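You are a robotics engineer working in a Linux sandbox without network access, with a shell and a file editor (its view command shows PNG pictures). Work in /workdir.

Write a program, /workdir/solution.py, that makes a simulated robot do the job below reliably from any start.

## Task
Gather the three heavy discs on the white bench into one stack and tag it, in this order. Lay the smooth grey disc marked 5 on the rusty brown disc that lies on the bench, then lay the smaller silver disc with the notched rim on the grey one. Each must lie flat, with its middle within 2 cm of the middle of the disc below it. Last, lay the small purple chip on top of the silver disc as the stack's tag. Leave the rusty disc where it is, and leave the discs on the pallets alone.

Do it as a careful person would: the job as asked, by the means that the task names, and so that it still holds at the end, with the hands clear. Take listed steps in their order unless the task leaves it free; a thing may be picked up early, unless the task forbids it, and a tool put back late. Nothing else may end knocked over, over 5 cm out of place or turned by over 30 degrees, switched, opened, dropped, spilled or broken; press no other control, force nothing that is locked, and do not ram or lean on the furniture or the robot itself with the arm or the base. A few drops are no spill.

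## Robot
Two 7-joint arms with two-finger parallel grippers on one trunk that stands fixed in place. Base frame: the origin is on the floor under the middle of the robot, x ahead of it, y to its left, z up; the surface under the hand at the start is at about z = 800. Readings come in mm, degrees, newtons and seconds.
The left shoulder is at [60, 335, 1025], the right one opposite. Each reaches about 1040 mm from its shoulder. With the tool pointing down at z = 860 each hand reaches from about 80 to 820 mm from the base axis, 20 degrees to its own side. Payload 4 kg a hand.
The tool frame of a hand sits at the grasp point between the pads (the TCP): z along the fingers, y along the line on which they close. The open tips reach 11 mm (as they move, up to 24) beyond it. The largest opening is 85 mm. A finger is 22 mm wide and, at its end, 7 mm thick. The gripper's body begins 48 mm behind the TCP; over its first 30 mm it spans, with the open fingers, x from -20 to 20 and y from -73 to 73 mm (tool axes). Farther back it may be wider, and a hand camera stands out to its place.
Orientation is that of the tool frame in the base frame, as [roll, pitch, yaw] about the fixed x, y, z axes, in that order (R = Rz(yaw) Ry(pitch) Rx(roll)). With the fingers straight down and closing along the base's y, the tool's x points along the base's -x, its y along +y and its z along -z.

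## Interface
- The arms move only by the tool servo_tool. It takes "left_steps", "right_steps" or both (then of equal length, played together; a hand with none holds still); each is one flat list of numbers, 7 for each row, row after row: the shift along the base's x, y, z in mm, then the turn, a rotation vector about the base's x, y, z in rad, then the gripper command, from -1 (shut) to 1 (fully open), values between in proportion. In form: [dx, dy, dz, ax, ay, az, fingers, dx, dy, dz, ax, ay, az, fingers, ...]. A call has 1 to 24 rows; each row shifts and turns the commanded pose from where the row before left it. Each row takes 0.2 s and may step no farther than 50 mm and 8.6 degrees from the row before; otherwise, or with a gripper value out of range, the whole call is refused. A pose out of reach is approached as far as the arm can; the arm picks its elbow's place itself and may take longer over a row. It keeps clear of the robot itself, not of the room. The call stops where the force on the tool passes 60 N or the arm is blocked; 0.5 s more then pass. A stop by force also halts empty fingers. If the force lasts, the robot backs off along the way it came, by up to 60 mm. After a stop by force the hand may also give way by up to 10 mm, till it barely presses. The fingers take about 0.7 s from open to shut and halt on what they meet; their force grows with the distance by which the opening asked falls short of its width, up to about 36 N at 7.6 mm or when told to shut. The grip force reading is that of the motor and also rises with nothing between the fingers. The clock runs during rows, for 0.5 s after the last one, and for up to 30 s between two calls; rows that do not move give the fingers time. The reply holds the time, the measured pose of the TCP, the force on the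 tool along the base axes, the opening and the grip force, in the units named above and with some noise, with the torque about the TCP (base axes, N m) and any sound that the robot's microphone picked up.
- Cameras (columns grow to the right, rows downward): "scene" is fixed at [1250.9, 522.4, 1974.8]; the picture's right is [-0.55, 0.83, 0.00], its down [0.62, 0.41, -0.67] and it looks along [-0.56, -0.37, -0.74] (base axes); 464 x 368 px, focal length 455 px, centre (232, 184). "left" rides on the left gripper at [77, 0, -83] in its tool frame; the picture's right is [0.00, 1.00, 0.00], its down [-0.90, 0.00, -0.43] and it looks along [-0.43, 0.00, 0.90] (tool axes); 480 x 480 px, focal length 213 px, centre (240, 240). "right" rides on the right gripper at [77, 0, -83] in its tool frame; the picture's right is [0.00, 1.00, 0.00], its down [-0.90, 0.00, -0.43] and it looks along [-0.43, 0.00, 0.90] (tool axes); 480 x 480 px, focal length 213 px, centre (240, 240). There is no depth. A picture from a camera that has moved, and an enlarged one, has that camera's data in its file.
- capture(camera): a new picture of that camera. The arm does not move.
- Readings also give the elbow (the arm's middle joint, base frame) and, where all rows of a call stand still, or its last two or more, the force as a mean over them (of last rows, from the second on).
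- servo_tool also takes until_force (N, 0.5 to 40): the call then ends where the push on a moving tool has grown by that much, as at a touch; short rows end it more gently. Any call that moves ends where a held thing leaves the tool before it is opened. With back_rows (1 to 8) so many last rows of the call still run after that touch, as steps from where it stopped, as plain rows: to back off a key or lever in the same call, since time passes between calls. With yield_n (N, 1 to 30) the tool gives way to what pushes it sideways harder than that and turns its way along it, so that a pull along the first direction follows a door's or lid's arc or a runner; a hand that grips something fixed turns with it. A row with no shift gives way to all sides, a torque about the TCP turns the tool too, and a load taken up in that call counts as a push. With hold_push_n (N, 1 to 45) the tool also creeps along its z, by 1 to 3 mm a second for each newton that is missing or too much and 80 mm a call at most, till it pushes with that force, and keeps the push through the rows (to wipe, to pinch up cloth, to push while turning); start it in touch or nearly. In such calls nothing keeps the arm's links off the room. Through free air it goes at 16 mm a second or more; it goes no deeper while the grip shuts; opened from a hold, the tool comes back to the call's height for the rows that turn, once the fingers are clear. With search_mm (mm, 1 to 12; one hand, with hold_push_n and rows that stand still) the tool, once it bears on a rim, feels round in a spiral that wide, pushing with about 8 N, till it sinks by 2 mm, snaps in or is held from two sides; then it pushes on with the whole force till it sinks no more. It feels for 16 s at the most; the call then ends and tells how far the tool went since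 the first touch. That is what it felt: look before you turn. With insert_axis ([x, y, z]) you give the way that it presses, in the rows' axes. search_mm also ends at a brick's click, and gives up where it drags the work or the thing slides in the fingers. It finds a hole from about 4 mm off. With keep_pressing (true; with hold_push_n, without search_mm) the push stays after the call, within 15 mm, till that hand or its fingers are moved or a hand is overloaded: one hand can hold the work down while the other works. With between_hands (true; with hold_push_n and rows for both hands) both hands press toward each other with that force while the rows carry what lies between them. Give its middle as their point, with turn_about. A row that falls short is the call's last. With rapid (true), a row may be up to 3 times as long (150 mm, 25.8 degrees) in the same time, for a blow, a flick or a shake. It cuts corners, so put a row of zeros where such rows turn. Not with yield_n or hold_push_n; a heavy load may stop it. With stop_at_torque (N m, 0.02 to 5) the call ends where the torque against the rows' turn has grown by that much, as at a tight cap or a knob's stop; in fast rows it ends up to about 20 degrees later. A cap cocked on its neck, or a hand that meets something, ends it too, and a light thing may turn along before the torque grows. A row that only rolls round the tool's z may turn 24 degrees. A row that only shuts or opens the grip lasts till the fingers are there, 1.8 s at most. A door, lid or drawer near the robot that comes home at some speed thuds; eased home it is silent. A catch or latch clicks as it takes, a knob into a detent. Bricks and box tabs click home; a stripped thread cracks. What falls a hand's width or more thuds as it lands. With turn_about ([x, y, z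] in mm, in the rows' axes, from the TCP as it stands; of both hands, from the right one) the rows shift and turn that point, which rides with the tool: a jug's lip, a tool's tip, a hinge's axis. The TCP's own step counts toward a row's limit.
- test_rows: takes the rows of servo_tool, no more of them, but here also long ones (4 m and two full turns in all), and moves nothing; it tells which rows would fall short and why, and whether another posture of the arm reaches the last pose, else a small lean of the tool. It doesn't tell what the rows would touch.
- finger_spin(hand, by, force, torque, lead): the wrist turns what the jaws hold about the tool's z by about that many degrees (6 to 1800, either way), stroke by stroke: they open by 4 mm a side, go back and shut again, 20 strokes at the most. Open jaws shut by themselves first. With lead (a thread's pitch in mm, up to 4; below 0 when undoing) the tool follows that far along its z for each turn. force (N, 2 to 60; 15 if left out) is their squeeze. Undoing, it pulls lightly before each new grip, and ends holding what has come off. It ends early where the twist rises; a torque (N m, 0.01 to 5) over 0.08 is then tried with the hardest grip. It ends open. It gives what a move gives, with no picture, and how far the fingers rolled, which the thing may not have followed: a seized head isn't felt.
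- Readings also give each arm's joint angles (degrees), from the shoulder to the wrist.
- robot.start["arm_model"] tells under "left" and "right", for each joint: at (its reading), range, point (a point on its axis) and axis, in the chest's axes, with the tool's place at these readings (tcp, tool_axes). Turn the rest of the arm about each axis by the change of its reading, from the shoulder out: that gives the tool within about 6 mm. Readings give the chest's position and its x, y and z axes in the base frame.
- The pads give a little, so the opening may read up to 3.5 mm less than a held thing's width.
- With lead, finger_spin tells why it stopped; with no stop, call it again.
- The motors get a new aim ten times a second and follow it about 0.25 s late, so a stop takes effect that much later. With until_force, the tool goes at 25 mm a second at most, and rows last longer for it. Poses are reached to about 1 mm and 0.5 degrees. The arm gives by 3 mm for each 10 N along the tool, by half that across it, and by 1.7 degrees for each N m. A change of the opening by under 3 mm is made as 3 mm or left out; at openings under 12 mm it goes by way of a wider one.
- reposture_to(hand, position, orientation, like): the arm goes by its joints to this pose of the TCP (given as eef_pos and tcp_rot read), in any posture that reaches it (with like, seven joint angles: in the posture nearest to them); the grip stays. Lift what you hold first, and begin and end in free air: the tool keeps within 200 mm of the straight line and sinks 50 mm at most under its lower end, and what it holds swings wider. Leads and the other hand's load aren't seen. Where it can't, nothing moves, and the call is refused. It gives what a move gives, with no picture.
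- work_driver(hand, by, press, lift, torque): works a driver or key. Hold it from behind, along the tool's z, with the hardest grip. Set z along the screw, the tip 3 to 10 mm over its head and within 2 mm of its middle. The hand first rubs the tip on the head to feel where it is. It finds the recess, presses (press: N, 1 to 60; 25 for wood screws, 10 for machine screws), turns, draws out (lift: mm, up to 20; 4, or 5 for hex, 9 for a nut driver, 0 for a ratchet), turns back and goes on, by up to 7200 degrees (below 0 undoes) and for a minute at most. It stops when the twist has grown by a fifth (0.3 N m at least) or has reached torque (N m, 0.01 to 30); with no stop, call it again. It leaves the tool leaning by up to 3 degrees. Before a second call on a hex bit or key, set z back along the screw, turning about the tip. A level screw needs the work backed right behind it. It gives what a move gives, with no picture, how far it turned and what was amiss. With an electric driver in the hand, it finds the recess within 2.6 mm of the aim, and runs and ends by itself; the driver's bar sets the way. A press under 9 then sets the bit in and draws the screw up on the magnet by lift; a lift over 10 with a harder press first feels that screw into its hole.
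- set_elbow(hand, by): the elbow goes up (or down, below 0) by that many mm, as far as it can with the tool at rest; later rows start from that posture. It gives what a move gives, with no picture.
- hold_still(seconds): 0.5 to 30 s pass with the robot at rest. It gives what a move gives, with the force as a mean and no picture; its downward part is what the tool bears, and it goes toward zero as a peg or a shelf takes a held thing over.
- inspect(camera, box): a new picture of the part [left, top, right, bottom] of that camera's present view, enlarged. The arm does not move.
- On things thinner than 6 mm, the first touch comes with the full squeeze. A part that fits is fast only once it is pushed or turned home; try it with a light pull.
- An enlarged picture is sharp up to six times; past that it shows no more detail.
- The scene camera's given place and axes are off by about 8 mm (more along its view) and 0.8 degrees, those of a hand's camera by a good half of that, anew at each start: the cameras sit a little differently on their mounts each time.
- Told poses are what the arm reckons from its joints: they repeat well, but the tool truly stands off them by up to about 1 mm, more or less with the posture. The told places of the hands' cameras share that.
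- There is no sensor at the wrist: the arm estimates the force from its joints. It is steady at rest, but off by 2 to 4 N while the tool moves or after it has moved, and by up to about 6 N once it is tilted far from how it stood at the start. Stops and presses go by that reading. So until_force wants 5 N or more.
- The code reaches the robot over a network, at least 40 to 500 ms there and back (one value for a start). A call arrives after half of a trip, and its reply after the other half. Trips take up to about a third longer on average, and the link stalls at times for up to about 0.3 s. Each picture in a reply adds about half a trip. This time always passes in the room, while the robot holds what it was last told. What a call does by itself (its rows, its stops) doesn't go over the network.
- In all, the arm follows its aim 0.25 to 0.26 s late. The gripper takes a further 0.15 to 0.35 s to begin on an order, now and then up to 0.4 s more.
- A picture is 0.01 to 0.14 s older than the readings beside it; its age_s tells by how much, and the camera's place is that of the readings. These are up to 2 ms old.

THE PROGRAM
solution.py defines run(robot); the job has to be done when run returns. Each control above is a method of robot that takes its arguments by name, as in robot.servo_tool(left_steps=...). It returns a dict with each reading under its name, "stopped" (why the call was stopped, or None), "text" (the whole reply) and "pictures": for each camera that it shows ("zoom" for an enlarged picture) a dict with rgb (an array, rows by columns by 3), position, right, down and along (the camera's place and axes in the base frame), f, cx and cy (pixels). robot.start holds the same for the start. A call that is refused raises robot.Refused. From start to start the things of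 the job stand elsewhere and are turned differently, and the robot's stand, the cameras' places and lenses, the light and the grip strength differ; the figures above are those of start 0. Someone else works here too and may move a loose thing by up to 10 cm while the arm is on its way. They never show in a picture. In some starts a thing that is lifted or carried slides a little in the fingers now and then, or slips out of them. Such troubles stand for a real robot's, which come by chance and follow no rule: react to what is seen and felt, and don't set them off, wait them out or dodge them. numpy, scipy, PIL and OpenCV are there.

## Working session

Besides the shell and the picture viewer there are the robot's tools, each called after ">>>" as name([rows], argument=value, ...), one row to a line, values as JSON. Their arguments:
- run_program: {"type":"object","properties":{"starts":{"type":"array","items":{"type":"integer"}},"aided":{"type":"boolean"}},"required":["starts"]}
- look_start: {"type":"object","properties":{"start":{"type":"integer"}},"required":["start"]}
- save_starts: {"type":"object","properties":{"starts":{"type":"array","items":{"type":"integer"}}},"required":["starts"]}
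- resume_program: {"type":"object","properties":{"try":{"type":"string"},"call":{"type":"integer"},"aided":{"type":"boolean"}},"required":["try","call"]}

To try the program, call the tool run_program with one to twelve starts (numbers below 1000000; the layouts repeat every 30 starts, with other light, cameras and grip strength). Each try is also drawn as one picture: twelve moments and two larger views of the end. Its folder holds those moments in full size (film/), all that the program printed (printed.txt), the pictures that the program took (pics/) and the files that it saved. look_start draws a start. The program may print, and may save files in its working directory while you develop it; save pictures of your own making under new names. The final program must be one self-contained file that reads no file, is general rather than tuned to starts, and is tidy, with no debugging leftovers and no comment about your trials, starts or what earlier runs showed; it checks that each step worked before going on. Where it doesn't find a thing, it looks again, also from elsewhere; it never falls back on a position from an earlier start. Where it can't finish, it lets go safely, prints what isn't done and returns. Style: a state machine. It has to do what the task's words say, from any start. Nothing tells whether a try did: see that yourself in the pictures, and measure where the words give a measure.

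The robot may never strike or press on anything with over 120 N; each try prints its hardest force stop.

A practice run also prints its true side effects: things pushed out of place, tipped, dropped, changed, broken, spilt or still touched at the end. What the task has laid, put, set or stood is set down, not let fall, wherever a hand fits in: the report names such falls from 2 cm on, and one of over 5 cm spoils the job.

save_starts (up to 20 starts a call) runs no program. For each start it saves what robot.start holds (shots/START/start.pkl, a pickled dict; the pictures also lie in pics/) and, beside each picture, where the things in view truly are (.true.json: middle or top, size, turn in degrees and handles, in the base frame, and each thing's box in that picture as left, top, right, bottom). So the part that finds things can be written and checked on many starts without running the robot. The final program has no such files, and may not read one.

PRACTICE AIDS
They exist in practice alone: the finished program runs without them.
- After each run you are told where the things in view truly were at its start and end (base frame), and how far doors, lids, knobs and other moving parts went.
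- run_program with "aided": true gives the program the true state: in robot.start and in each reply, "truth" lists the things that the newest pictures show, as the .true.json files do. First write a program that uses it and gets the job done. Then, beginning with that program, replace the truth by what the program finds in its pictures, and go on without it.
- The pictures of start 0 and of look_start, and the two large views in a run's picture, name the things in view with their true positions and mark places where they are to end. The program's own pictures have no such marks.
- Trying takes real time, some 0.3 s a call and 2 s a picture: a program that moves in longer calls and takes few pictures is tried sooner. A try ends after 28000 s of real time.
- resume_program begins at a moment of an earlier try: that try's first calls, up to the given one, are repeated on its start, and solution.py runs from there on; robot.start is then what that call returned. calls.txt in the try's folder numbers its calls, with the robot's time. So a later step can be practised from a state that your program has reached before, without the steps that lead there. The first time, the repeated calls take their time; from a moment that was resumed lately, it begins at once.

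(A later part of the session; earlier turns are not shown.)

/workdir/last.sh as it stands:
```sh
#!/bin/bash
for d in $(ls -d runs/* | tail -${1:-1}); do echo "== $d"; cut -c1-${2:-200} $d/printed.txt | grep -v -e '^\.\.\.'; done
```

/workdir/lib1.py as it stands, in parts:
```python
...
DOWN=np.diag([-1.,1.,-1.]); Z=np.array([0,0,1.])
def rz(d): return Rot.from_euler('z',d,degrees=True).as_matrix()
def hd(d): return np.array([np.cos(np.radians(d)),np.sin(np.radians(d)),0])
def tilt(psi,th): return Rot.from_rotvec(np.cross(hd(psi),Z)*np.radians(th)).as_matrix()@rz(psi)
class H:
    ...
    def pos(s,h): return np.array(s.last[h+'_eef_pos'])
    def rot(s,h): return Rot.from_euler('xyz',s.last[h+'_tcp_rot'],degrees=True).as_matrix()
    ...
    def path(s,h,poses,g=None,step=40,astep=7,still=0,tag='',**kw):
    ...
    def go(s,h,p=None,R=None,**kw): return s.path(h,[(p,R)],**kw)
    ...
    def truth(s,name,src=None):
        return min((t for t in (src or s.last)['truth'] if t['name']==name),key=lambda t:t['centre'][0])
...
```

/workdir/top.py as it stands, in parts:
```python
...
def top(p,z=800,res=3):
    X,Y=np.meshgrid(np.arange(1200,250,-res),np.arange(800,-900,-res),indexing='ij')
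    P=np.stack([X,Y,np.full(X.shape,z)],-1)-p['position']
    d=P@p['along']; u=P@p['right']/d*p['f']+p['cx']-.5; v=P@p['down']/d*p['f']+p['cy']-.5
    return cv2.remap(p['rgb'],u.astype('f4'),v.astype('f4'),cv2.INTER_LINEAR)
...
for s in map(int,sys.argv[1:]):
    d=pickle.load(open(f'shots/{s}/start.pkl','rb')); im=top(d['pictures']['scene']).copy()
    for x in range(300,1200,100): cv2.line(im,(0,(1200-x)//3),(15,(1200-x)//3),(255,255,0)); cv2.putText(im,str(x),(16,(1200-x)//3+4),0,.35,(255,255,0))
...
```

```bash
cd /workdir; ./last.sh 3 170 | grep -v -e '^ t' -e ^above -e ^down -e ^raise4 -e ^raise8
```

```text
== runs/008_start14
shut t8 p 461 -82 818 | e -1 -2 1 er -0.4 0.1 -0.3 | F -2 -5 2 T 0.1 -0.0 -0.2 | g 70.8 25.4 q 3 49 -48 98 44 55 111 tau [17.7, -0.2, 1.6] 
     in hand [ -0.9 -60.2   9. ] disc tilt 0.1 tool tilt 0.4 800.0 818.0
drag t10 p 468 -102 817 | e -4 9 0 er 0.2 0.3 -0.0 | F -6 13 1 T -0.4 -0.1 -0.3 | g 70.8 25.8 q -1 48 -49 99 44 54 114 tau [19.0, -2.8, -2.6] 
     in hand [ -1.8 -61.8   7.7] disc tilt 0.4 tool tilt 0.4 800.0 819.0
raise0 t11 p 469 -107 817 | e -3 4 -4 er -1.3 0.2 0.0 | F -2 8 -10 T -0.7 -0.1 -0.2 | g 70.8 26.0 q -2 48 -49 100 44 53 114 tau [22.4, -1.1, -1.4] 
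raise13 t15 p 469 -119 853 | e -3 -0 -4 er -0.6 0.4 0.2 | F -1 4 -20 T -0.3 -0.1 -0.3 | g 70.8 26.1 q -19 47 -60 104 38 46 125 tau [22.5, 0.4, 1.2] 
     in hand [ -1.1 -60.    9.6] disc tilt 14.2 tool tilt 14.4 797.0 862.0
hold t31 p 469 -119 853 | e -3 -0 -4 er -0.6 0.5 0.2 | F -1 4 -20 T -0.3 -0.1 -0.3 | g 70.8 25.8 q -19 47 -60 104 38 46 125 tau [22.5, 0.4, 1.3] 
     in hand [ -0.9 -60.8   9.4] disc tilt 14.2 tool tilt 14.4 797.0 862.0
swing45 t35 p 576 -163 853 | e -2 0 -4 er -0.6 1.3 -0.4 | F -4 0 -23 T -0.2 0.3 -0.4 | g 70.8 25.7 q -12 44 -42 95 34 41 92 tau [30.2, -0.7, 3.7] 
     in hand [ -1.7 -60.1  12.2] disc tilt 12.0 tool tilt 13.7 798.0 856.0
swing0 t38 p 617 -225 858 | e -6 45 2 er 0.2 0.0 17.1 | F -0 0 0 T 0.1 -0.0 0.0 | g 20.3 0.2 q -10 41 -32 94 31 38 72 tau [19.5, -0.2, 0.8] stopped in row 11 (right hand)
     in hand [  7.4 -65.1  33.8] disc tilt 0.1 tool tilt 15.0 800.0 818.0
out t41 p 638 -270 857 | e 0 -0 -0 er 0.1 0.2 0.2 | F 1 0 0 T -0.1 0.2 -0.0 | g 0.0 19.2 q -8 41 -25 91 29 39 61 tau [20.1, -0.3, 0.6] 
     in hand [ 36.5 -84.9  27. ] disc tilt 0.1 tool tilt 14.8 800.0 818.0
out t43 p 653 -270 857 | e -0 -0 0 er 0.1 0.2 0.2 | F 0 -1 0 T 0.1 0.0 0.0 | g 0.0 18.9 q -8 43 -25 87 29 41 62 tau [20.7, -0.1, 0.7] 
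     in hand [ 36.3 -98.9  23.4] disc tilt 0.1 tool tilt 14.8 800.0 818.0
out t44 p 668 -270 857 | e 0 -0 -0 er 0.1 0.2 0.2 | F 0 -1 -1 T -0.0 -0.1 -0.0 | g 0.0 19.0 q -8 44 -25 84 29 43 63 tau [21.8, -0.1, 0.7] 
     in hand [  36.7 -113.8   19.3] disc tilt 0.1 tool tilt 14.8 800.0 818.0
lower6 t46 p 673 -270 838 | e 0 0 -0 er 0.0 0.0 -0.0 | F -0 0 1 T 0.1 -0.1 0.1 | g 0.0 18.8 q -7 50 -26 75 26 53 66 tau [22.3, -0.1, 0.3] 
     in hand [  36.  -113.2   12.9] disc tilt 0.1 tool tilt 8.0 800.0 818.0
lower0 t48 p 676 -271 824 | e 0 -1 2 er 0.1 -0.2 -0.0 | F -1 -2 3 T 0.2 0.1 0.2 | g 0.0 18.8 q -6 55 -26 66 24 62 69 tau [22.6, 0.2, 0.5] 
     in hand [  36.6 -113.2   10.2] disc tilt 0.1 tool tilt 2.2 800.0 818.0
.
== runs/008_start27
shut t8 p 504 -77 817 | e -0 -2 1 er -0.6 0.1 -0.3 | F -2 -5 2 T 0.6 -0.2 -0.0 | g 70.3 35.2 q 8 48 -37 90 34 54 123 tau [19.3, 0.1, 1.0] 
     in hand [ -0.6 -59.9   9. ] disc tilt 0.4 tool tilt 0.6 800.0 819.0
drag t10 p 511 -103 816 | e -3 8 -0 er -0.3 0.1 0.0 | F -4 10 0 T -0.6 0.1 -0.2 | g 70.3 35.3 q 5 48 -37 91 34 53 126 tau [20.5, -2.1, -1.3] 
     in hand [ -0.4 -59.9   7.6] disc tilt 0.4 tool tilt 0.3 800.0 819.0
raise0 t12 p 511 -106 817 | e -3 5 -5 er -2.2 0.2 0.1 | F -2 8 -1 T -2.0 0.0 -0.4 | g 70.3 36.0 q 4 47 -37 91 34 53 126 tau [20.7, -0.9, 0.1] 
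raise13 t17 p 511 -116 850 | e -3 3 -7 er -2.5 0.3 0.2 | F -2 7 -13 T -1.3 -0.1 -0.2 | g 70.3 35.5 q -10 45 -47 96 28 47 136 tau [23.2, 0.0, 0.7] 
     in hand [ -1.1 -60.2   7.8] disc tilt 17.6 tool tilt 12.5 791.0 867.0
hold t34 p 511 -116 850 | e -3 3 -7 er -2.5 0.3 0.2 | F -2 7 -13 T -1.3 -0.1 -0.2 | g 70.3 35.1 q -10 45 -47 96 28 47 136 tau [23.3, 0.1, 0.7] 
     in hand [ -0.8 -60.    7.8] disc tilt 17.6 tool tilt 12.5 791.0 867.0
swing45 t39 p 620 -163 849 | e -1 -0 -8 er -1.3 1.9 -0.7 | F -3 2 -15 T -1.1 0.7 -0.3 | g 70.8 35.8 q -5 45 -31 86 22 44 104 tau [30.1, -0.2, 3.3] 
     in hand [  0.1 -60.2   8. ] disc tilt 16.3 tool tilt 12.7 792.0 864.0
swing0 t44 p 663 -269 850 | e -2 1 -6 er 0.2 1.9 -0.3 | F -2 2 -18 T 0.2 0.6 0.1 | g 70.8 35.8 q -2 43 -14 84 16 42 71 tau [33.7, -1.1, 2.7] 
     in hand [ -0.1 -60.8   8.8] disc tilt 16.3 tool tilt 13.1 792.0 864.0
out t46 p 676 -270 848 | e -4 -0 -8 er 0.1 2.2 0.0 | F -5 2 -20 T -0.1 0.6 0.0 | g 70.8 36.0 q -2 45 -14 80 16 44 72 tau [36.2, -1.1, 3.8] 
     in hand [  0.1 -60.2   9.2] disc tilt 14.8 tool tilt 12.8 793.0 860.0
out t48 p 686 -270 834 | e -9 -0 -23 er 0.0 4.5 -0.0 | F -6 1 -17 T -0.0 0.9 0.1 | g 71.6 35.7 q -2 48 -14 76 16 48 73 tau [36.0, -0.9, 3.9] 
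     in hand [ -0.7 -60.3   8.9] disc tilt 4.5 tool tilt 10.5 798.0 831.0
out t51 p 698 -270 826 | e -12 -0 -31 er 0.0 4.7 -0.0 | F -3 1 -12 T -0.2 -0.6 -0.0 | g 72.0 35.1 q -1 51 -14 72 16 49 74 tau [31.6, -0.4, 1.5] stopped in row 3 (right ha
     in hand [ -0.8 -60.4   5.8] disc tilt 0.4 tool tilt 10.3 800.0 819.0
lower6 t54 p 709 -271 828 | e -6 -1 -10 er -0.2 0.7 -0.0 | F -9 1 -12 T -0.3 -0.6 0.1 | g 71.2 35.2 q -1 54 -14 65 15 56 75 tau [34.0, -0.5, 2.9] 
     in hand [ -0.1 -60.1  11.5] disc tilt 0.4 tool tilt 7.3 800.0 819.0
lower0 t56 p 716 -270 830 | e -2 -0 8 er 0.0 -2.3 0.1 | F -13 -2 0 T -0.1 -1.1 0.1 | g 70.8 35.8 q -1 57 -15 57 14 63 77 tau [26.9, -0.0, 3.1] 
     in hand [ -0.6 -60.2  16.5] disc tilt 0.4 tool tilt 4.3 800.0 819.0
.
== runs/008_start44
shut t8 p 462 -81 817 | e -0 -1 1 er -0.3 -0.1 -0.5 | F -2 -3 3 T 1.4 0.2 0.5 | g 70.3 42.9 q 1 51 -53 98 48 57 108 tau [17.6, -0.4, -0.1] 
     in hand [ -0.8 -60.9   8.4] disc tilt 0.4 tool tilt 0.3 800.0 819.0
drag t10 p 468 -102 817 | e -4 9 1 er -0.0 -0.0 0.1 | F -6 14 5 T 0.5 0.4 0.5 | g 70.3 42.6 q -2 50 -53 99 48 56 111 tau [17.5, -2.7, -3.7] 
     in hand [ -0.7 -61.6   8.2] disc tilt 0.4 tool tilt 0.0 800.0 819.0
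raise0 t11 p 469 -108 817 | e -3 4 -4 er -1.8 -0.2 -0.0 | F -4 12 -8 T -2.2 -0.2 -0.2 | g 70.3 42.7 q -3 50 -53 100 48 56 111 tau [21.3, -1.3, -1.0] 
raise13 t14 p 470 -118 850 | e -2 1 -7 er -2.1 -0.0 0.1 | F 0 5 -16 T -1.3 0.1 -0.1 | g 70.7 42.5 q -18 49 -62 104 43 49 120 tau [21.0, 0.4, 1.3] 
     in hand [ -0.2 -61.1   7.6] disc tilt 14.2 tool tilt 12.9 797.0 862.0
hold t30 p 470 -118 850 | e -2 1 -7 er -2.2 -0.0 0.1 | F -0 5 -15 T -1.3 0.1 -0.1 | g 70.7 42.5 q -18 49 -62 104 43 49 120 tau [20.9, 0.5, 1.5] 
     in hand [ -0.1 -61.    7.7] disc tilt 13.8 tool tilt 12.8 797.0 861.0
swing45 t34 p 577 -163 849 | e -1 1 -8 er -1.8 1.9 -0.3 | F 1 5 -13 T -1.3 1.1 -0.1 | g 70.7 43.0 q -13 46 -46 94 38 44 88 tau [25.8, -0.6, 2.0] 
     in hand [ -1.1 -61.2   9.2] disc tilt 12.9 tool tilt 12.4 797.0 858.0
swing0 t38 p 622 -270 849 | e -1 0 -8 er -0.1 2.3 -0.4 | F 2 4 -15 T -0.4 1.2 -0.2 | g 71.0 42.6 q -11 42 -29 92 33 42 57 tau [28.7, -1.4, 1.3] 
     in hand [ -1.8 -60.4   9.7] disc tilt 11.4 tool tilt 12.7 798.0 854.0
out t39 p 633 -271 847 | e -5 -1 -10 er -0.2 2.3 -0.3 | F -5 1 -24 T -0.0 0.3 -0.1 | g 71.0 42.6 q -11 43 -29 90 33 43 57 tau [34.8, -1.7, 3.2] 
     in hand [ -1.1 -61.5   8.5] disc tilt 11.1 tool tilt 12.7 798.0 853.0
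out t40 p 648 -272 849 | e -5 -2 -8 er -0.3 2.0 -0.1 | F -5 -0 -22 T -0.0 0.5 0.1 | g 71.0 42.8 q -10 44 -29 87 33 44 59 tau [34.9, -1.5, 3.6] 
     in hand [ -1.  -60.7  10.3] disc tilt 10.8 tool tilt 13.0 798.0 852.0
out t42 p 662 -272 848 | e -6 -2 -8 er -0.3 1.9 -0.2 | F -6 1 -21 T -0.2 0.6 -0.1 | g 71.0 42.9 q -10 46 -29 84 33 45 60 tau [35.3, -1.6, 3.8] 
     in hand [ -1.2 -60.9   9.8] disc tilt 10.5 tool tilt 13.1 798.0 851.0
lower6 t44 p 668 -271 828 | e -5 -1 -10 er -0.2 2.9 0.2 | F -4 -1 -17 T -0.1 0.8 0.1 | g 71.0 42.9 q -9 53 -30 72 30 57 65 tau [34.9, -0.7, 2.7] 
     in hand [ -1.8 -60.3  10.4] disc tilt 1.8 tool tilt 5.1 800.0 824.0
lower0 t45 p 673 -271 825 | e -2 -1 3 er 0.0 -0.7 0.2 | F -10 -1 -10 T 0.1 -1.0 -0.0 | g 70.7 42.9 q -8 55 -30 67 29 62 67 tau [30.9, -0.7, 2.5] 
     in hand [ -1.1 -61.1  12.7] disc tilt 0.1 tool tilt 2.7 800.0 818.0
.
```

```bash
cd /workdir; cat >> lib1.py <<'EOF'
_log=open('log.txt','w')
def print(*a):
    _log.write(' '.join(str(x) for x in a)+'\n'); _log.flush()
EOF
cat lib1.py > solution.py; cat >> solution.py <<'EOF'
def run(robot):
    h=H(robot); a='right'
    h.go('left',[430,400,1080])
    c=np.array(h.truth('steel disc',robot.start)['centre']); c[2]=800
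    def pose(C,psi,th,up=0,dth=0): return (C+tilt(psi,th)@[158.7,0,16.5]+up*Z, tilt(psi,th+dth)@rz(-90)@DOWN)
    S=[]
    def slip():
        t=h.truth('steel disc',robot.capture(camera='scene'))
        v=h.rot(a).T@(np.array(t['centre'])-h.pos(a)); f,tp=t['foot_top_z']
        S.append('%.0f/%.0f/%.1f'%(v[2],-h.last['right_ft_force'][2],np.degrees(np.arcsin((tp-f-17.8)/193))-np.degrees(np.arccos(-h.rot(a)[2,2]))))
    C=c-96.5*hd(90)
    p,R=pose(C,90,0)
    h.go(a,p+50*Z,R,g=1,tag='above'); h.go(a,p,R,step=15,tag='down'); h.go(a,g=-1,still=3,tag='shut'); S.append(h.last['right_finger_force'])
    C=np.array([C[0]+10,-270,800]); h.path(a,[pose(C,90,0)],step=8,tag='drag')
    h.path(a,[pose(C,90,0,6,0.5),pose(C,90,13,6,1)],step=5,astep=2,tag='raise'); slip()
    for psi in (45,0):
        h.path(a,[pose(C,p_,13,6,1) for p_ in (psi+30,psi+15,psi)],step=8,astep=3,tag='swing%d'%psi); slip()
    C=C+[30,0,0]; h.path(a,[pose(C,0,13,6,1)],step=5,tag='out'); slip()
    print('SUM',S)
EOF
```

```text
(no output)
```

>>> run_program(starts=[14,74,104,134,164,194,224,254,284,314], aided=true)

```text
start 14: the program ran to its end; ended at 23 s after 13 calls; force stops 0; side effects: none; picture: runs/009_start14/film.png
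truly, at the start (base frame, mm): steel disc middle [462.0, -142.0, 809.0], turned -100.0 degrees; rusty disc middle [552.0, 115.0, 809.0], turned 33.0 degrees; turned disc middle [555.0, -480.0, 808.0], turned -81.0 degrees; plastic chip middle [591.0, 318.0, 801.0], turned -156.0 degrees
truly, at the end (base frame, mm): steel disc middle [575.0, -270.0, 809.0], turned 172.0 degrees; rusty disc middle [552.0, 115.0, 809.0], turned 33.0 degrees; turned disc middle [555.0, -480.0, 808.0], turned -81.0 degrees; plastic chip middle [591.0, 318.0, 801.0], turned -156.0 degrees; steel disc middle [964.0, -339.0, 828.0], turned -70.0 degrees; rusty disc middle [964.0, -340.0, 809.0], turned -22.0 degrees; steel disc middle [950.0, -8.0, 828.0], turned -57.0 degrees; rusty disc middle [950.0, -8.0, 809.0], turned -157.0 degrees
truly, parts that move: demagnetiser switch turns from 8 (shut) to -8 (open) degrees: 8 at the start, 8 to 8 on the way, 8 at the end

start 74: the program ran to its end; ended at 22 s after 13 calls; force stops 0; side effects: disc is still touched; picture: runs/009_start74/film.png
truly, at the start (base frame, mm): steel disc middle [462.0, -142.0, 809.0], turned -100.0 degrees; rusty disc middle [552.0, 115.0, 809.0], turned 33.0 degrees; turned disc middle [555.0, -480.0, 808.0], turned -81.0 degrees; plastic chip middle [591.0, 318.0, 801.0], turned -156.0 degrees
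truly, at the end (base frame, mm): steel disc middle [591.0, -271.0, 827.0], turned 172.0 degrees; rusty disc middle [552.0, 115.0, 809.0], turned 33.0 degrees; turned disc middle [555.0, -480.0, 808.0], turned -81.0 degrees; plastic chip middle [591.0, 318.0, 801.0], turned -156.0 degrees; steel disc middle [964.0, -339.0, 828.0], turned -70.0 degrees; rusty disc middle [964.0, -340.0, 809.0], turned -22.0 degrees; bore plug middle [480.0, 640.0, 857.0], turned -90.0 degrees; steel disc middle [950.0, -8.0, 828.0], turned -57.0 degrees; rusty disc middle [950.0, -8.0, 809.0], turned -157.0 degrees; oiling brush middle [470.0, 798.0, 909.0], turned -90.0 degrees; magnet knob middle [641.0, 701.0, 833.0], turned to -55.0 degrees (shut -55.0, open 55.0); brush pot middle [470.0, 770.0, 855.0], turned -90.0 degrees
truly, parts that move: magnet knob turns from -55 (shut) to 55 (open) degrees: -55 at the start, -55 to -55 on the way, -55 at the end

start 104: the program ran to its end; ended at 25 s after 13 calls; force stops 0; side effects: disc is still touched; picture: runs/009_start104/film.png
truly, at the start (base frame, mm): steel disc middle [462.0, -142.0, 809.0], turned -100.0 degrees; rusty disc middle [552.0, 115.0, 809.0], turned 33.0 degrees; turned disc middle [555.0, -480.0, 808.0], turned -81.0 degrees; plastic chip middle [591.0, 318.0, 801.0], turned -156.0 degrees
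truly, at the end (base frame, mm): steel disc middle [590.0, -272.0, 824.0], turned 172.0 degrees; rusty disc middle [552.0, 115.0, 809.0], turned 33.0 degrees; turned disc middle [555.0, -480.0, 808.0], turned -81.0 degrees; plastic chip middle [591.0, 318.0, 801.0], turned -156.0 degrees; steel disc middle [964.0, -339.0, 828.0], turned -70.0 degrees; rusty disc middle [964.0, -340.0, 809.0], turned -22.0 degrees; bore plug middle [480.0, 640.0, 857.0], turned -90.0 degrees; steel disc middle [950.0, -8.0, 828.0], turned -57.0 degrees; rusty disc middle [950.0, -8.0, 809.0], turned -157.0 degrees; oiling brush middle [470.0, 798.0, 909.0], turned -90.0 degrees; magnet knob middle [641.0, 701.0, 833.0], turned to -55.0 degrees (shut -55.0, open 55.0); brush pot middle [470.0, 770.0, 855.0], turned -90.0 degrees
truly, parts that move: magnet knob turns from -55 (shut) to 55 (open) degrees: -55 at the start, -55 to -55 on the way, -55 at the end

start 134: the program ran to its end; ended at 22 s after 13 calls; force stops 0; side effects: disc is still touched; picture: runs/009_start134/film.png
truly, at the start (base frame, mm): steel disc middle [462.0, -142.0, 809.0], turned -100.0 degrees; rusty disc middle [552.0, 115.0, 809.0], turned 33.0 degrees; turned disc middle [555.0, -480.0, 808.0], turned -81.0 degrees; plastic chip middle [591.0, 318.0, 801.0], turned -156.0 degrees
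truly, at the end (base frame, mm): steel disc middle [590.0, -271.0, 826.0], turned 171.0 degrees; rusty disc middle [552.0, 115.0, 809.0], turned 33.0 degrees; turned disc middle [555.0, -480.0, 808.0], turned -81.0 degrees; plastic chip middle [591.0, 318.0, 801.0], turned -156.0 degrees; steel disc middle [964.0, -339.0, 828.0], turned -70.0 degrees; rusty disc middle [964.0, -340.0, 809.0], turned -22.0 degrees; steel disc middle [950.0, -8.0, 828.0], turned -57.0 degrees; rusty disc middle [950.0, -8.0, 809.0], turned -157.0 degrees
truly, parts that move: demagnetiser switch turns from 8 (shut) to -8 (open) degrees: 8 at the start, 8 to 8 on the way, 8 at the end

start 164: the program ran to its end; ended at 24 s after 13 calls; force stops 0; side effects: disc is still touched; picture: runs/009_start164/film.png
truly, at the start (base frame, mm): steel disc middle [462.0, -142.0, 809.0], turned -100.0 degrees; rusty disc middle [552.0, 115.0, 809.0], turned 33.0 degrees; turned disc middle [555.0, -480.0, 808.0], turned -81.0 degrees; plastic chip middle [591.0, 318.0, 801.0], turned -156.0 degrees
truly, at the end (base frame, mm): steel disc middle [591.0, -273.0, 829.0], turned 171.0 degrees; rusty disc middle [552.0, 115.0, 809.0], turned 33.0 degrees; turned disc middle [555.0, -480.0, 808.0], turned -81.0 degrees; plastic chip middle [591.0, 318.0, 801.0], turned -156.0 degrees; steel disc middle [964.0, -339.0, 828.0], turned -70.0 degrees; rusty disc middle [964.0, -340.0, 809.0], turned -22.0 degrees; steel disc middle [950.0, -8.0, 828.0], turned -57.0 degrees; rusty disc middle [950.0, -8.0, 809.0], turned -157.0 degrees

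start 194: the program ran to its end; ended at 25 s after 13 calls; force stops 0; side effects: disc is still touched; picture: runs/009_start194/film.png
truly, at the start (base frame, mm): steel disc middle [462.0, -142.0, 809.0], turned -100.0 degrees; rusty disc middle [552.0, 115.0, 809.0], turned 33.0 degrees; turned disc middle [555.0, -480.0, 808.0], turned -81.0 degrees; plastic chip middle [591.0, 318.0, 801.0], turned -156.0 degrees
truly, at the end (base frame, mm): steel disc middle [593.0, -271.0, 829.0], turned 171.0 degrees; rusty disc middle [552.0, 115.0, 809.0], turned 33.0 degrees; turned disc middle [555.0, -480.0, 808.0], turned -81.0 degrees; plastic chip middle [591.0, 318.0, 801.0], turned -156.0 degrees; steel disc middle [964.0, -339.0, 828.0], turned -70.0 degrees; rusty disc middle [964.0, -340.0, 809.0], turned -22.0 degrees; steel disc middle [950.0, -8.0, 828.0], turned -57.0 degrees; rusty disc middle [950.0, -8.0, 809.0], turned -157.0 degrees
truly, parts that move: demagnetiser switch turns from 8 (shut) to -8 (open) degrees: 8 at the start, 8 to 8 on the way, 8 at the end

start 224: the program ran to its end; ended at 27 s after 13 calls; force stops 0; side effects: disc is still touched; picture: runs/009_start224/film.png
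truly, at the start (base frame, mm): steel disc middle [462.0, -142.0, 809.0], turned -100.0 degrees; rusty disc middle [552.0, 115.0, 809.0], turned 33.0 degrees; turned disc middle [555.0, -480.0, 808.0], turned -81.0 degrees; plastic chip middle [591.0, 318.0, 801.0], turned -156.0 degrees
truly, at the end (base frame, mm): steel disc middle [591.0, -272.0, 827.0], turned 172.0 degrees; rusty disc middle [552.0, 115.0, 809.0], turned 33.0 degrees; turned disc middle [555.0, -480.0, 808.0], turned -81.0 degrees; plastic chip middle [591.0, 318.0, 801.0], turned -156.0 degrees; steel disc middle [964.0, -339.0, 828.0], turned -70.0 degrees; rusty disc middle [964.0, -340.0, 809.0], turned -22.0 degrees; steel disc middle [950.0, -8.0, 828.0], turned -57.0 degrees; rusty disc middle [950.0, -8.0, 809.0], turned -157.0 degrees
truly, parts that move: demagnetiser switch turns from 8 (shut) to -8 (open) degrees: 8 at the start, 8 to 8 on the way, 8 at the end

start 254: the program ran to its end; ended at 25 s after 13 calls; force stops 0; side effects: none; picture: runs/009_start254/film.png
truly, at the start (base frame, mm): steel disc middle [462.0, -142.0, 809.0], turned -100.0 degrees; rusty disc middle [552.0, 115.0, 809.0], turned 33.0 degrees; turned disc middle [555.0, -480.0, 808.0], turned -81.0 degrees; plastic chip middle [591.0, 318.0, 801.0], turned -156.0 degrees
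truly, at the end (base frame, mm): steel disc middle [554.0, -217.0, 809.0], turned -156.0 degrees; rusty disc middle [552.0, 115.0, 809.0], turned 33.0 degrees; turned disc middle [555.0, -480.0, 808.0], turned -81.0 degrees; plastic chip middle [591.0, 318.0, 801.0], turned -156.0 degrees; steel disc middle [964.0, -339.0, 828.0], turned -70.0 degrees; rusty disc middle [964.0, -340.0, 809.0], turned -22.0 degrees; bore plug middle [480.0, 640.0, 857.0], turned -90.0 degrees; steel disc middle [950.0, -8.0, 828.0], turned -57.0 degrees; rusty disc middle [950.0, -8.0, 809.0], turned -157.0 degrees; oiling brush middle [470.0, 798.0, 909.0], turned -90.0 degrees; brush pot middle [470.0, 770.0, 855.0], turned -90.0 degrees

start 284: the program ran to its end; ended at 26 s after 13 calls; force stops 0; side effects: none; picture: runs/009_start284/film.png
truly, at the start (base frame, mm): steel disc middle [462.0, -142.0, 809.0], turned -100.0 degrees; rusty disc middle [552.0, 115.0, 809.0], turned 33.0 degrees; turned disc middle [555.0, -480.0, 808.0], turned -81.0 degrees; plastic chip middle [591.0, 318.0, 801.0], turned -156.0 degrees
truly, at the end (base frame, mm): steel disc middle [581.0, -272.0, 809.0], turned 172.0 degrees; rusty disc middle [552.0, 115.0, 809.0], turned 33.0 degrees; turned disc middle [555.0, -480.0, 808.0], turned -81.0 degrees; plastic chip middle [591.0, 318.0, 801.0], turned -156.0 degrees; steel disc middle [964.0, -339.0, 828.0], turned -70.0 degrees; rusty disc middle [964.0, -340.0, 809.0], turned -22.0 degrees; steel disc middle [950.0, -8.0, 828.0], turned -57.0 degrees; rusty disc middle [950.0, -8.0, 809.0], turned -157.0 degrees

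start 314: the program ran to its end; ended at 23 s after 13 calls; force stops 0; side effects: disc is still touched; picture: runs/009_start314/film.png
truly, at the start (base frame, mm): steel disc middle [462.0, -142.0, 809.0], turned -100.0 degrees; rusty disc middle [552.0, 115.0, 809.0], turned 33.0 degrees; turned disc middle [555.0, -480.0, 808.0], turned -81.0 degrees; plastic chip middle [591.0, 318.0, 801.0], turned -156.0 degrees
truly, at the end (base frame, mm): steel disc middle [592.0, -272.0, 827.0], turned 172.0 degrees; rusty disc middle [552.0, 115.0, 809.0], turned 33.0 degrees; turned disc middle [555.0, -480.0, 808.0], turned -81.0 degrees; plastic chip middle [591.0, 318.0, 801.0], turned -156.0 degrees; steel disc middle [964.0, -339.0, 828.0], turned -70.0 degrees; rusty disc middle [964.0, -340.0, 809.0], turned -22.0 degrees; steel disc middle [950.0, -8.0, 828.0], turned -57.0 degrees; rusty disc middle [950.0, -8.0, 809.0], turned -157.0 degrees
```

```bash
cd /workdir; ls runs/009_start14; grep SUM runs/009*/log.txt
```

```text
calls.txt
film
film.png
log.txt
pics
printed.txt
solution.py
runs/009_start104/log.txt:SUM [22.5, '8/22/1.9', '10/18/2.9', '12/17/0.6', '12/22/-1.7']
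runs/009_start134/log.txt:SUM [39.1, '7/16/2.6', '9/16/1.5', '10/17/0.6', '8/23/-0.8']
runs/009_start14/log.txt:SUM [25.5, '8/23/1.9', '13/19/1.3', '16/23/-2.2', '33/0/-13.8']
runs/009_start164/log.txt:SUM [42.3, '7/27/2.8', '9/23/3.1', '9/22/2.7', '8/22/1.3']
runs/009_start194/log.txt:SUM [42.2, '8/24/2.5', '10/19/3.0', '10/18/2.2', '10/21/1.1']
runs/009_start224/log.txt:SUM [35.8, '8/24/2.5', '9/20/2.9', '10/19/2.3', '11/21/0.4']
runs/009_start254/log.txt:SUM [22.6, '10/24/1.5', '15/21/-1.7', '34/1/-14.2', '24/0/-13.7']
runs/009_start284/log.txt:SUM [24.9, '9/23/1.8', '13/19/1.7', '14/23/-3.2', '33/1/-13.9']
runs/009_start314/log.txt:SUM [38.4, '6/25/2.7', '8/21/2.9', '12/19/1.6', '12/21/0.2']
runs/009_start74/log.txt:SUM [44.7, '7/19/2.0', '9/16/1.7', '9/16/1.1', '9/22/-0.2']
```

```bash
cd /workdir; cat > feas.py <<'EOF'
import pickle,json,numpy as np,cv2
Z=np.array([0,0,1.])
def top(p,z=800,res=4):
    X,Y=np.meshgrid(np.arange(280,560,res),np.arange(-500,500,res),indexing='ij')
    P=np.stack([X,Y,np.full(X.shape,z)],-1)-p['position']
    d=P@p['along']; u=P@p['right']/d*p['f']+p['cx']-.5; v=P@p['down']/d*p['f']+p['cy']-.5
    return cv2.remap(p['rgb'].astype('f4'),u.astype('f4'),v.astype('f4'),cv2.INTER_LINEAR,borderValue=(np.nan,)*3),X[:,0]
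def edge(d):
    out=[]
    for c in ('left','right'):
        im,x=top(d['pictures'][c]); g=np.nanmedian(np.diff(im[...,2],axis=0),axis=1); out.append(x[np.nanargmax(g)]+2)
    return out
SH={'L':np.array([60,335,1025.]),'R':np.array([60,-335,1025.])}
def tau2(arm,p,zt,F,phi):
    s=SH[arm]; w=p-310*zt-s; L=np.linalg.norm(w)
    if L>730: return 99
    e=w/L; side=np.cross(Z,e); side/=np.linalg.norm(side); up=np.cross(e,side)
    a=np.arccos((421**2+L*L-314**2)/(2*421*L))
    el=421*(np.cos(a)*e+np.sin(a)*(np.cos(phi)*up+np.sin(phi)*side*(1 if arm=='L' else -1)))
    M=np.cross(1.98*el+2.99*w+313*zt,-9.81*Z)+np.cross(p-s,F)
    ax=np.cross(Z,el); return M@ax/np.linalg.norm(ax)/1e3
hd=lambda a:np.array([np.cos(a),np.sin(a),0])
for s in range(30):
    d=pickle.load(open(f'shots/{s}/start.pkl','rb')); T={t['name']:np.array(t['centre']) for t in json.load(open(f'shots/{s}/pics/000_scene.true.json'))['things']}
    e=edge(d); E=round((np.mean(e)-20)/50)*50+20; r=T['rusty disc'].copy(); r[2]=800
    front=r[0]-200>=E+30
    res={}
    for arm in 'LR':
        best=(99,0,0)
        for psi in range(-120,150,5):
            h=hd(np.radians(psi)); c=r-h*(94.5+16+96.5); C=c-96.5*h
            if C[0]<E+3 or c[0]<E+40: continue
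            if psi<20 and not front: continue
            if np.linalg.norm(c[:2]-T['plastic chip'][:2])<135: continue
            for phi in np.radians([-70,70]):
                t0=tau2(arm,c+62*h+17*Z,-Z,-22*Z,phi)
                th=np.radians(11); p=c+(62+40-6)*h+(17+30)*Z
                t1=tau2(arm,p,-Z*np.cos(th)+h*np.sin(th),-23*Z-6*h,phi)
                if max(t0,t1)<best[0]: best=(round(max(t0,t1),1),psi,round(t0,1),round(np.degrees(phi)))
        res[arm]=tuple(float(x) for x in best)
    print(s,e,E,r[:2],'room',r[0]-E,front,res, '<<<' if min(res['L'][0],res['R'][0])>34 else '')
EOF
python3 feas.py 2>/dev/null
```

```text
0 [np.int64(414), np.int64(418)] 420 [600.  65.] room 180.0 False {'L': (34.9, 55.0, 34.9, -70.0), 'R': (30.3, 55.0, 30.2, 70.0)} 
1 [np.int64(470), np.int64(470)] 470 [752. 203.] room 282.0 True {'L': (32.7, -25.0, 32.3, 70.0), 'R': (99.0, 0.0, 0.0)} 
2 [np.int64(426), np.int64(426)] 420 [531. 123.] room 111.0 False {'L': (30.9, 70.0, 30.9, -70.0), 'R': (29.8, 70.0, 29.8, 70.0)} 
3 [np.int64(470), np.int64(470)] 470 [668. 180.] room 198.0 False {'L': (34.3, 55.0, 34.3, -70.0), 'R': (40.3, 55.0, 39.4, 70.0)} <<<
4 [np.int64(414), np.int64(422)] 420 [623. 160.] room 203.0 False {'L': (31.2, 50.0, 31.2, -70.0), 'R': (36.2, 50.0, 35.4, 70.0)} 
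5 [np.int64(462), np.int64(470)] 470 [687. 125.] room 217.0 False {'L': (36.6, 50.0, 36.6, -70.0), 'R': (38.6, 50.0, 37.8, 70.0)} <<<
6 [np.int64(378), np.int64(378)] 370 [513. 162.] room 143.0 False {'L': (27.5, 65.0, 27.5, -70.0), 'R': (30.3, 65.0, 30.2, 70.0)} 
7 [np.int64(422), np.int64(418)] 420 [528. 104.] room 108.0 False {'L': (32.5, 75.0, 32.5, -70.0), 'R': (29.4, 75.0, 29.4, 70.0)} 
8 [np.int64(374), np.int64(370)] 370 [534. 118.] room 164.0 False {'L': (29.6, 60.0, 29.6, -70.0), 'R': (29.1, 60.0, 29.0, 70.0)} 
9 [np.int64(474), np.int64(470)] 470 [680. 120.] room 210.0 False {'L': (36.4, 50.0, 36.4, -70.0), 'R': (37.9, 50.0, 37.1, 70.0)} <<<
10 [np.int64(422), np.int64(418)] 420 [559. 125.] room 139.0 False {'L': (31.5, 65.0, 31.5, -70.0), 'R': (31.0, 65.0, 31.0, 70.0)} 
11 [np.int64(422), np.int64(422)] 420 [521. 164.] room 101.0 False {'L': (29.5, 75.0, 29.5, -70.0), 'R': (31.5, 75.0, 31.5, 70.0)} 
12 [np.int64(418), np.int64(418)] 420 [611. 101.] room 191.0 False {'L': (33.8, 55.0, 33.8, -70.0), 'R': (32.6, 55.0, 32.3, 70.0)} 
13 [np.int64(470), np.int64(470)] 470 [557. 162.] room 87.0 False {'L': (32.5, 80.0, 32.5, -70.0), 'R': (34.1, 80.0, 34.1, 70.0)} 
14 [np.int64(370), np.int64(362)] 370 [552. 115.] room 182.0 False {'L': (29.8, 55.0, 29.8, -70.0), 'R': (29.8, 55.0, 29.5, 70.0)} 
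15 [np.int64(478), np.int64(462)] 470 [572. 124.] room 102.0 False {'L': (34.1, 75.0, 34.1, -70.0), 'R': (32.7, 75.0, 32.7, 70.0)} 
16 [np.int64(474), np.int64(470)] 470 [741.  79.] room 271.0 True {'L': (37.4, -65.0, 37.4, 70.0), 'R': (40.1, 40.0, 39.1, 70.0)} <<<
17 [np.int64(422), np.int64(426)] 420 [555. 172.] room 135.0 False {'L': (29.4, 65.0, 29.4, -70.0), 'R': (33.2, 65.0, 32.9, 70.0)} 
18 [np.int64(422), np.int64(426)] 420 [613.  96.] room 193.0 False {'L': (34.1, 55.0, 34.1, -70.0), 'R': (32.5, 55.0, 32.2, 70.0)} 
19 [np.int64(370), np.int64(374)] 370 [608. 162.] room 238.0 True {'L': (24.3, -40.0, 24.3, 70.0), 'R': (35.4, 50.0, 34.6, 70.0)} 
20 [np.int64(370), np.int64(362)] 370 [470. 204.] room 100.0 False {'L': (25.3, 75.0, 25.3, -70.0), 'R': (30.9, 75.0, 30.9, 70.0)} 
21 [np.int64(466), np.int64(466)] 470 [617. 188.] room 147.0 False {'L': (32.5, 65.0, 32.5, -70.0), 'R': (37.8, 65.0, 37.3, 70.0)} 
22 [np.int64(422), np.int64(418)] 420 [590.  95.] room 170.0 False {'L': (33.8, 60.0, 33.8, -70.0), 'R': (31.2, 60.0, 31.1, 70.0)} 
23 [np.int64(474), np.int64(474)] 470 [654. 140.] room 184.0 False {'L': (34.8, 55.0, 34.8, -70.0), 'R': (37.2, 55.0, 36.6, 70.0)} <<<
24 [np.int64(426), np.int64(422)] 420 [588.  87.] room 168.0 False {'L': (34.0, 60.0, 34.0, -70.0), 'R': (30.7, 60.0, 30.7, 70.0)} 
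25 [np.int64(426), np.int64(418)] 420 [537. 128.] room 117.0 False {'L': (31.1, 70.0, 31.1, -70.0), 'R': (30.3, 70.0, 30.3, 70.0)} 
26 [np.int64(430), np.int64(418)] 420 [533. 133.] room 113.0 False {'L': (30.6, 70.0, 30.6, -70.0), 'R': (30.3, 70.0, 30.3, 70.0)} 
27 [np.int64(378), np.int64(374)] 370 [615. 143.] room 245.0 True {'L': (24.9, -40.0, 24.9, 70.0), 'R': (34.8, 50.0, 34.1, 70.0)} 
28 [np.int64(470), np.int64(474)] 470 [648. 164.] room 178.0 False {'L': (33.5, 55.0, 33.5, -70.0), 'R': (38.1, 55.0, 37.4, 70.0)} 
29 [np.int64(370), np.int64(374)] 370 [497. 146.] room 127.0 False {'L': (28.1, 70.0, 28.1, -70.0), 'R': (29.0, 70.0, 29.0, 70.0)} 
```

```bash
cd /workdir; cat lib1.py > solution.py; cat >> solution.py <<'EOF'
def run(robot):
    h=H(robot); D=[]
    def cap(a,tag):
        r=robot.capture(camera=a); D.append(dict(tag=tag,arm=a,pic=r['pictures'][a],pos=h.pos(a),rot=h.rot(a),truth=r['truth']))
    h.go('left',[540,300,1110],DOWN); h.go('right',[540,-300,1110],DOWN)
    cap('left','survey'); cap('right','survey')
    for name in ('steel disc','turned disc'):
        c=np.array(h.truth(name,robot.start)['centre']); c[2]=930
        h.go('right',c+[-30,0,0],DOWN); cap('right',name)
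    c=np.array(h.truth('rusty disc',robot.start)['centre']); c[2]=930
    h.go('left',c+[-50,0,0],DOWN); cap('left','rusty disc')
    h.go('left',c+[-50,0,0],rz(-60)@DOWN); cap('left','rusty disc')
    c=np.array(h.truth('plastic chip',robot.start)['centre']); c[2]=900
    h.go('left',c+[-50,0,0],DOWN); cap('left','plastic chip')
    pickle.dump(D,open('data.pkl','wb'))
EOF
python3 -c "
import pickle,numpy as np
from PIL import Image
ims=[pickle.load(open(f'shots/{s}/start.pkl','rb'))['pictures'][c]['rgb'] for s in range(30) for c in ('left','right')]
m=np.mean([i.max(-1)<55 for i in ims],0)
Image.fromarray(((m>0.03)*100+m*155).astype('u1')).save('pics/m.png')"
```

```text
(no output)
```

>>> run_program(starts=[1,2,3,5,8,15,16,20], aided=true)

```text
start 1: the program ran to its end; ended at 19 s after 14 calls; force stops 0; side effects: none; picture: runs/010_start1/film.png
truly, at the start (base frame, mm): steel disc middle [623.0, -51.0, 809.0], turned -106.0 degrees; rusty disc middle [752.0, 203.0, 809.0], turned -80.0 degrees; turned disc middle [579.0, -395.0, 808.0], turned 78.0 degrees; plastic chip middle [677.0, 551.0, 801.0], turned -2.0 degrees
truly, at the end (base frame, mm): steel disc middle [623.0, -51.0, 809.0], turned -106.0 degrees; rusty disc middle [752.0, 203.0, 809.0], turned -80.0 degrees; turned disc middle [579.0, -395.0, 808.0], turned 78.0 degrees; plastic chip middle [677.0, 551.0, 801.0], turned -2.0 degrees; bore plug middle [580.0, 740.0, 857.0], turned -90.0 degrees; lot card middle [530.0, -630.0, 800.0], its own corners [[489.0, -569.0, 800.0], [495.0, -695.0, 800.0], [571.0, -691.0, 800.0], [565.0, -565.0, 801.0]], 100% lying open; magnet knob middle [741.0, 801.0, 833.0], turned to -55.0 degrees (shut -55.0, open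 55.0); hand magnet middle [780.0, 800.0, 868.0], turned -90.0 degrees; ink pad middle [650.0, -640.0, 808.0], turned 0.0 degrees; lot card middle [530.0, -790.0, 801.0], its own corners [[494.0, -725.0, 800.0], [490.0, -852.0, 800.0], [566.0, -855.0, 800.0], [570.0, -728.0, 800.0]], 100% lying open; rubber stamp middle [630.0, -800.0, 837.0], turned -90.0 degrees; demagnetiser middle [875.0, -696.0, 845.0], turned -90.0 degrees
truly, parts that move: magnet knob turns from -55 (shut) to 55 (open) degrees: -55 at the start, -55 to -55 on the way, -55 at the end

start 2: the program ran to its end; ended at 20 s after 14 calls; force stops 0; side effects: none; picture: runs/010_start2/film.png
truly, at the start (base frame, mm): steel disc middle [678.0, -163.0, 809.0], turned -178.0 degrees; rusty disc middle [531.0, 123.0, 809.0], turned 116.0 degrees; turned disc middle [553.0, -440.0, 808.0], turned -105.0 degrees; plastic chip middle [767.0, 471.0, 801.0], turned 142.0 degrees
truly, at the end (base frame, mm): steel disc middle [678.0, -163.0, 809.0], turned -178.0 degrees; rusty disc middle [531.0, 123.0, 809.0], turned 116.0 degrees; turned disc middle [553.0, -440.0, 808.0], turned -105.0 degrees; plastic chip middle [767.0, 471.0, 801.0], turned 142.0 degrees; lot card middle [480.0, -680.0, 800.0], its own corners [[439.0, -619.0, 800.0], [445.0, -745.0, 800.0], [521.0, -742.0, 800.0], [514.0, -615.0, 801.0]], 100% lying open; hand magnet middle [730.0, 750.0, 868.0], turned -90.0 degrees; magnet knob middle [692.0, 751.0, 833.0], turned to -55.0 degrees (shut -55.0, open 55.0); bore plug middle [530.0, 690.0, 857.0], turned -90.0 degrees; demagnetiser switch middle [709.0, -661.0, 839.0], turned to 8.0 degrees (shut 8.0, open -8.0); ink pad middle [600.0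, -690.0, 808.0], turned 0.0 degrees; brush pot middle [520.0, 820.0, 855.0], turned -90.0 degrees; thickness gauge middle [1043.0, 740.0, 920.0], turned -90.0 degrees; demagnetiser middle [825.0, -746.0, 845.0], turned -90.0 degrees
truly, parts that move: demagnetiser switch turns from 8 (shut) to -8 (open) degrees: 8 at the start, 8 to 8 on the way, 8 at the end; magnet knob turns from -55 (shut) to 55 (open) degrees: -55 at the start, -55 to -55 on the way, -55 at the end

start 3: the program ran to its end; ended at 17 s after 14 calls; force stops 0; side effects: none; picture: runs/010_start3/film.png
truly, at the start (base frame, mm): steel disc middle [590.0, -166.0, 809.0], turned 1.0 degrees; rusty disc middle [668.0, 180.0, 809.0], turned 80.0 degrees; turned disc middle [660.0, -369.0, 808.0], turned 87.0 degrees; plastic chip middle [702.0, 504.0, 801.0], turned -58.0 degrees
truly, at the end (base frame, mm): steel disc middle [590.0, -166.0, 809.0], turned 1.0 degrees; rusty disc middle [668.0, 180.0, 809.0], turned 80.0 degrees; turned disc middle [660.0, -369.0, 808.0], turned 87.0 degrees; plastic chip middle [702.0, 504.0, 801.0], turned -58.0 degrees; bore plug middle [580.0, 690.0, 857.0], turned -90.0 degrees; magnet knob middle [742.0, 751.0, 833.0], turned to -55.0 degrees (shut -55.0, open 55.0); hand magnet middle [780.0, 750.0, 868.0], turned -90.0 degrees; brush pot middle [570.0, 820.0, 855.0], turned -90.0 degrees; demagnetiser switch middle [759.0, -661.0, 839.0], turned to 8.0 degrees (shut 8.0, open -8.0); oiling brush middle [570.0, 848.0, 909.0], turned -90.0 degrees; ink pad middle [650.0, -690.0, 808.0], turned 0.0 degrees
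truly, parts that move: demagnetiser switch turns from 8 (shut) to -8 (open) degrees: 8 at the start, 8 to 8 on the way, 8 at the end; magnet knob turns from -55 (shut) to 55 (open) degrees: -55 at the start, -55 to -55 on the way, -55 at the end

start 5: the program ran to its end; ended at 20 s after 14 calls; force stops 0; side effects: none; picture: runs/010_start5/film.png
truly, at the start (base frame, mm): steel disc middle [635.0, -167.0, 809.0], turned -111.0 degrees; rusty disc middle [687.0, 125.0, 809.0], turned -166.0 degrees; turned disc middle [552.0, -463.0, 808.0], turned -74.0 degrees; plastic chip middle [554.0, 352.0, 801.0], turned 7.0 degrees
truly, at the end (base frame, mm): steel disc middle [635.0, -167.0, 809.0], turned -111.0 degrees; rusty disc middle [687.0, 125.0, 809.0], turned -166.0 degrees; turned disc middle [552.0, -463.0, 808.0], turned -74.0 degrees; plastic chip middle [554.0, 352.0, 801.0], turned 7.0 degrees; lot card middle [530.0, -730.0, 800.0], its own corners [[489.0, -669.0, 800.0], [495.0, -795.0, 800.0], [571.0, -792.0, 800.0], [564.0, -665.0, 801.0]], 100% lying open; bore plug middle [580.0, 640.0, 857.0], turned -90.0 degrees; ink pad middle [650.0, -740.0, 808.0], turned 0.0 degrees; magnet knob middle [741.0, 701.0, 833.0], turned to -55.0 degrees (shut -55.0, open 55.0); brush pot middle [570.0, 770.0, 855.0], turned -90.0 degrees; hand magnet middle [780.0, 700.0, 868.0], turned -90.0 degrees; oiling brush middle [570.0, 798.0, 909.0], turned -90.0 degrees
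truly, parts that move: magnet knob turns from -55 (shut) to 55 (open) degrees: -55 at the start, -55 to -55 on the way, -55 at the end

start 8: the program ran to its end; ended at 16 s after 14 calls; force stops 0; side effects: none; picture: runs/010_start8/film.png
truly, at the start (base frame, mm): steel disc middle [558.0, -161.0, 809.0], turned 15.0 degrees; rusty disc middle [534.0, 118.0, 809.0], turned -149.0 degrees; turned disc middle [544.0, -480.0, 808.0], turned 113.0 degrees; plastic chip middle [700.0, 369.0, 801.0], turned 113.0 degrees
truly, at the end (base frame, mm): steel disc middle [558.0, -161.0, 809.0], turned 15.0 degrees; rusty disc middle [534.0, 118.0, 809.0], turned -149.0 degrees; turned disc middle [544.0, -480.0, 808.0], turned 113.0 degrees; plastic chip middle [700.0, 369.0, 801.0], turned 113.0 degrees; demagnetiser switch middle [659.0, -661.0, 839.0], turned to 8.0 degrees (shut 8.0, open -8.0); lot card middle [430.0, -680.0, 800.0], its own corners [[389.0, -619.0, 800.0], [395.0, -745.0, 800.0], [471.0, -742.0, 800.0], [464.0, -615.0, 801.0]], 100% lying open; ink pad middle [550.0, -690.0, 808.0], turned 0.0 degrees; bore plug middle [480.0, 690.0, 857.0], turned -90.0 degrees; demagnetiser middle [775.0, -746.0, 845.0], turned -90.0 degrees; hand magnet middle [680.0, 750.0, 868.0], turned -90.0 degrees; magnet knob middle [642.0, 751.0, 833.0], turned to -55.0 degrees (shut -55.0, open 55.0); lot card middle [430.0, -840.0, 801.0], its own corners [[394.0, -775.0, 800.0], [390.0, -902.0, 800.0], [466.0, -905.0, 800.0], [470.0, -778.0, 800.0]], 100% lying open
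truly, parts that move: demagnetiser switch turns from 8 (shut) to -8 (open) degrees: 8 at the start, 8 to 8 on the way, 8 at the end; magnet knob turns from -55 (shut) to 55 (open) degrees: -55 at the start, -55 to -55 on the way, -55 at the end

start 15: the program ran to its end; ended at 16 s after 14 calls; force stops 0; side effects: none; picture: runs/010_start15/film.png
truly, at the start (base frame, mm): steel disc middle [608.0, -143.0, 809.0], turned 13.0 degrees; rusty disc middle [572.0, 124.0, 809.0], turned 82.0 degrees; turned disc middle [628.0, -380.0, 808.0], turned -18.0 degrees; plastic chip middle [762.0, 204.0, 801.0], turned -63.0 degrees
truly, at the end (base frame, mm): steel disc middle [608.0, -143.0, 809.0], turned 13.0 degrees; rusty disc middle [572.0, 124.0, 809.0], turned 82.0 degrees; turned disc middle [628.0, -380.0, 808.0], turned -18.0 degrees; plastic chip middle [762.0, 204.0, 801.0], turned -63.0 degrees; demagnetiser switch middle [759.0, -661.0, 839.0], turned to 8.0 degrees (shut 8.0, open -8.0); ink pad middle [650.0, -690.0, 808.0], turned 0.0 degrees; steel disc middle [1050.0, 42.0, 828.0], turned -57.0 degrees; rusty disc middle [1050.0, 42.0, 809.0], turned -157.0 degrees
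truly, parts that move: demagnetiser switch turns from 8 (shut) to -8 (open) degrees: 8 at the start, 8 to 8 on the way, 8 at the end

start 16: the program ran to its end; ended at 21 s after 14 calls; force stops 0; side effects: none; picture: runs/010_start16/film.png
truly, at the start (base frame, mm): steel disc middle [676.0, -183.0, 809.0], turned 96.0 degrees; rusty disc middle [741.0, 79.0, 809.0], turned 171.0 degrees; turned disc middle [712.0, -442.0, 808.0], turned 41.0 degrees; plastic chip middle [511.0, 275.0, 801.0], turned 68.0 degrees
truly, at the end (base frame, mm): steel disc middle [676.0, -183.0, 809.0], turned 96.0 degrees; rusty disc middle [741.0, 79.0, 809.0], turned 171.0 degrees; turned disc middle [712.0, -442.0, 808.0], turned 41.0 degrees; plastic chip middle [511.0, 275.0, 801.0], turned 68.0 degrees; demagnetiser switch middle [759.0, -661.0, 839.0], turned to 8.0 degrees (shut 8.0, open -8.0); ink pad middle [650.0, -690.0, 808.0], turned 0.0 degrees; lot card middle [530.0, -680.0, 800.0], its own corners [[489.0, -619.0, 800.0], [495.0, -745.0, 800.0], [571.0, -742.0, 800.0], [564.0, -615.0, 801.0]], 100% lying open; demagnetiser middle [875.0, -746.0, 845.0], turned -90.0 degrees; steel disc middle [1064.0, -289.0, 828.0], turned -70.0 degrees; rusty disc middle [1064.0, -290.0, 809.0], turned -22.0 degrees; lot card middle [530.0, -840.0, 801.0], its own corners [[494.0, -775.0, 800.0], [490.0, -902.0, 800.0], [566.0, -905.0, 800.0], [570.0, -778.0, 800.0]], 100% lying open
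truly, parts that move: demagnetiser switch turns from 8 (shut) to -8 (open) degrees: 8 at the start, 8 to 8 on the way, 8 at the end

start 20: the program ran to its end; ended at 15 s after 14 calls; force stops 0; side effects: none; picture: runs/010_start20/film.png
truly, at the start (base frame, mm): steel disc middle [630.0, -43.0, 809.0], turned 177.0 degrees; rusty disc middle [470.0, 204.0, 809.0], turned -59.0 degrees; turned disc middle [464.0, -364.0, 808.0], turned -45.0 degrees; plastic chip middle [489.0, 416.0, 801.0], turned 0.0 degrees
truly, at the end (base frame, mm): steel disc middle [630.0, -43.0, 809.0], turned 177.0 degrees; rusty disc middle [470.0, 204.0, 809.0], turned -59.0 degrees; turned disc middle [464.0, -364.0, 808.0], turned -45.0 degrees; plastic chip middle [489.0, 416.0, 801.0], turned 0.0 degrees; lot card middle [430.0, -630.0, 800.0], its own corners [[389.0, -569.0, 800.0], [395.0, -695.0, 800.0], [471.0, -691.0, 800.0], [465.0, -565.0, 801.0]], 100% lying open; ink pad middle [550.0, -640.0, 808.0], turned 0.0 degrees
truly, parts that move: demagnetiser switch turns from 8 (shut) to -8 (open) degrees: 8 at the start, 8 to 8 on the way, 8 at the end
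```

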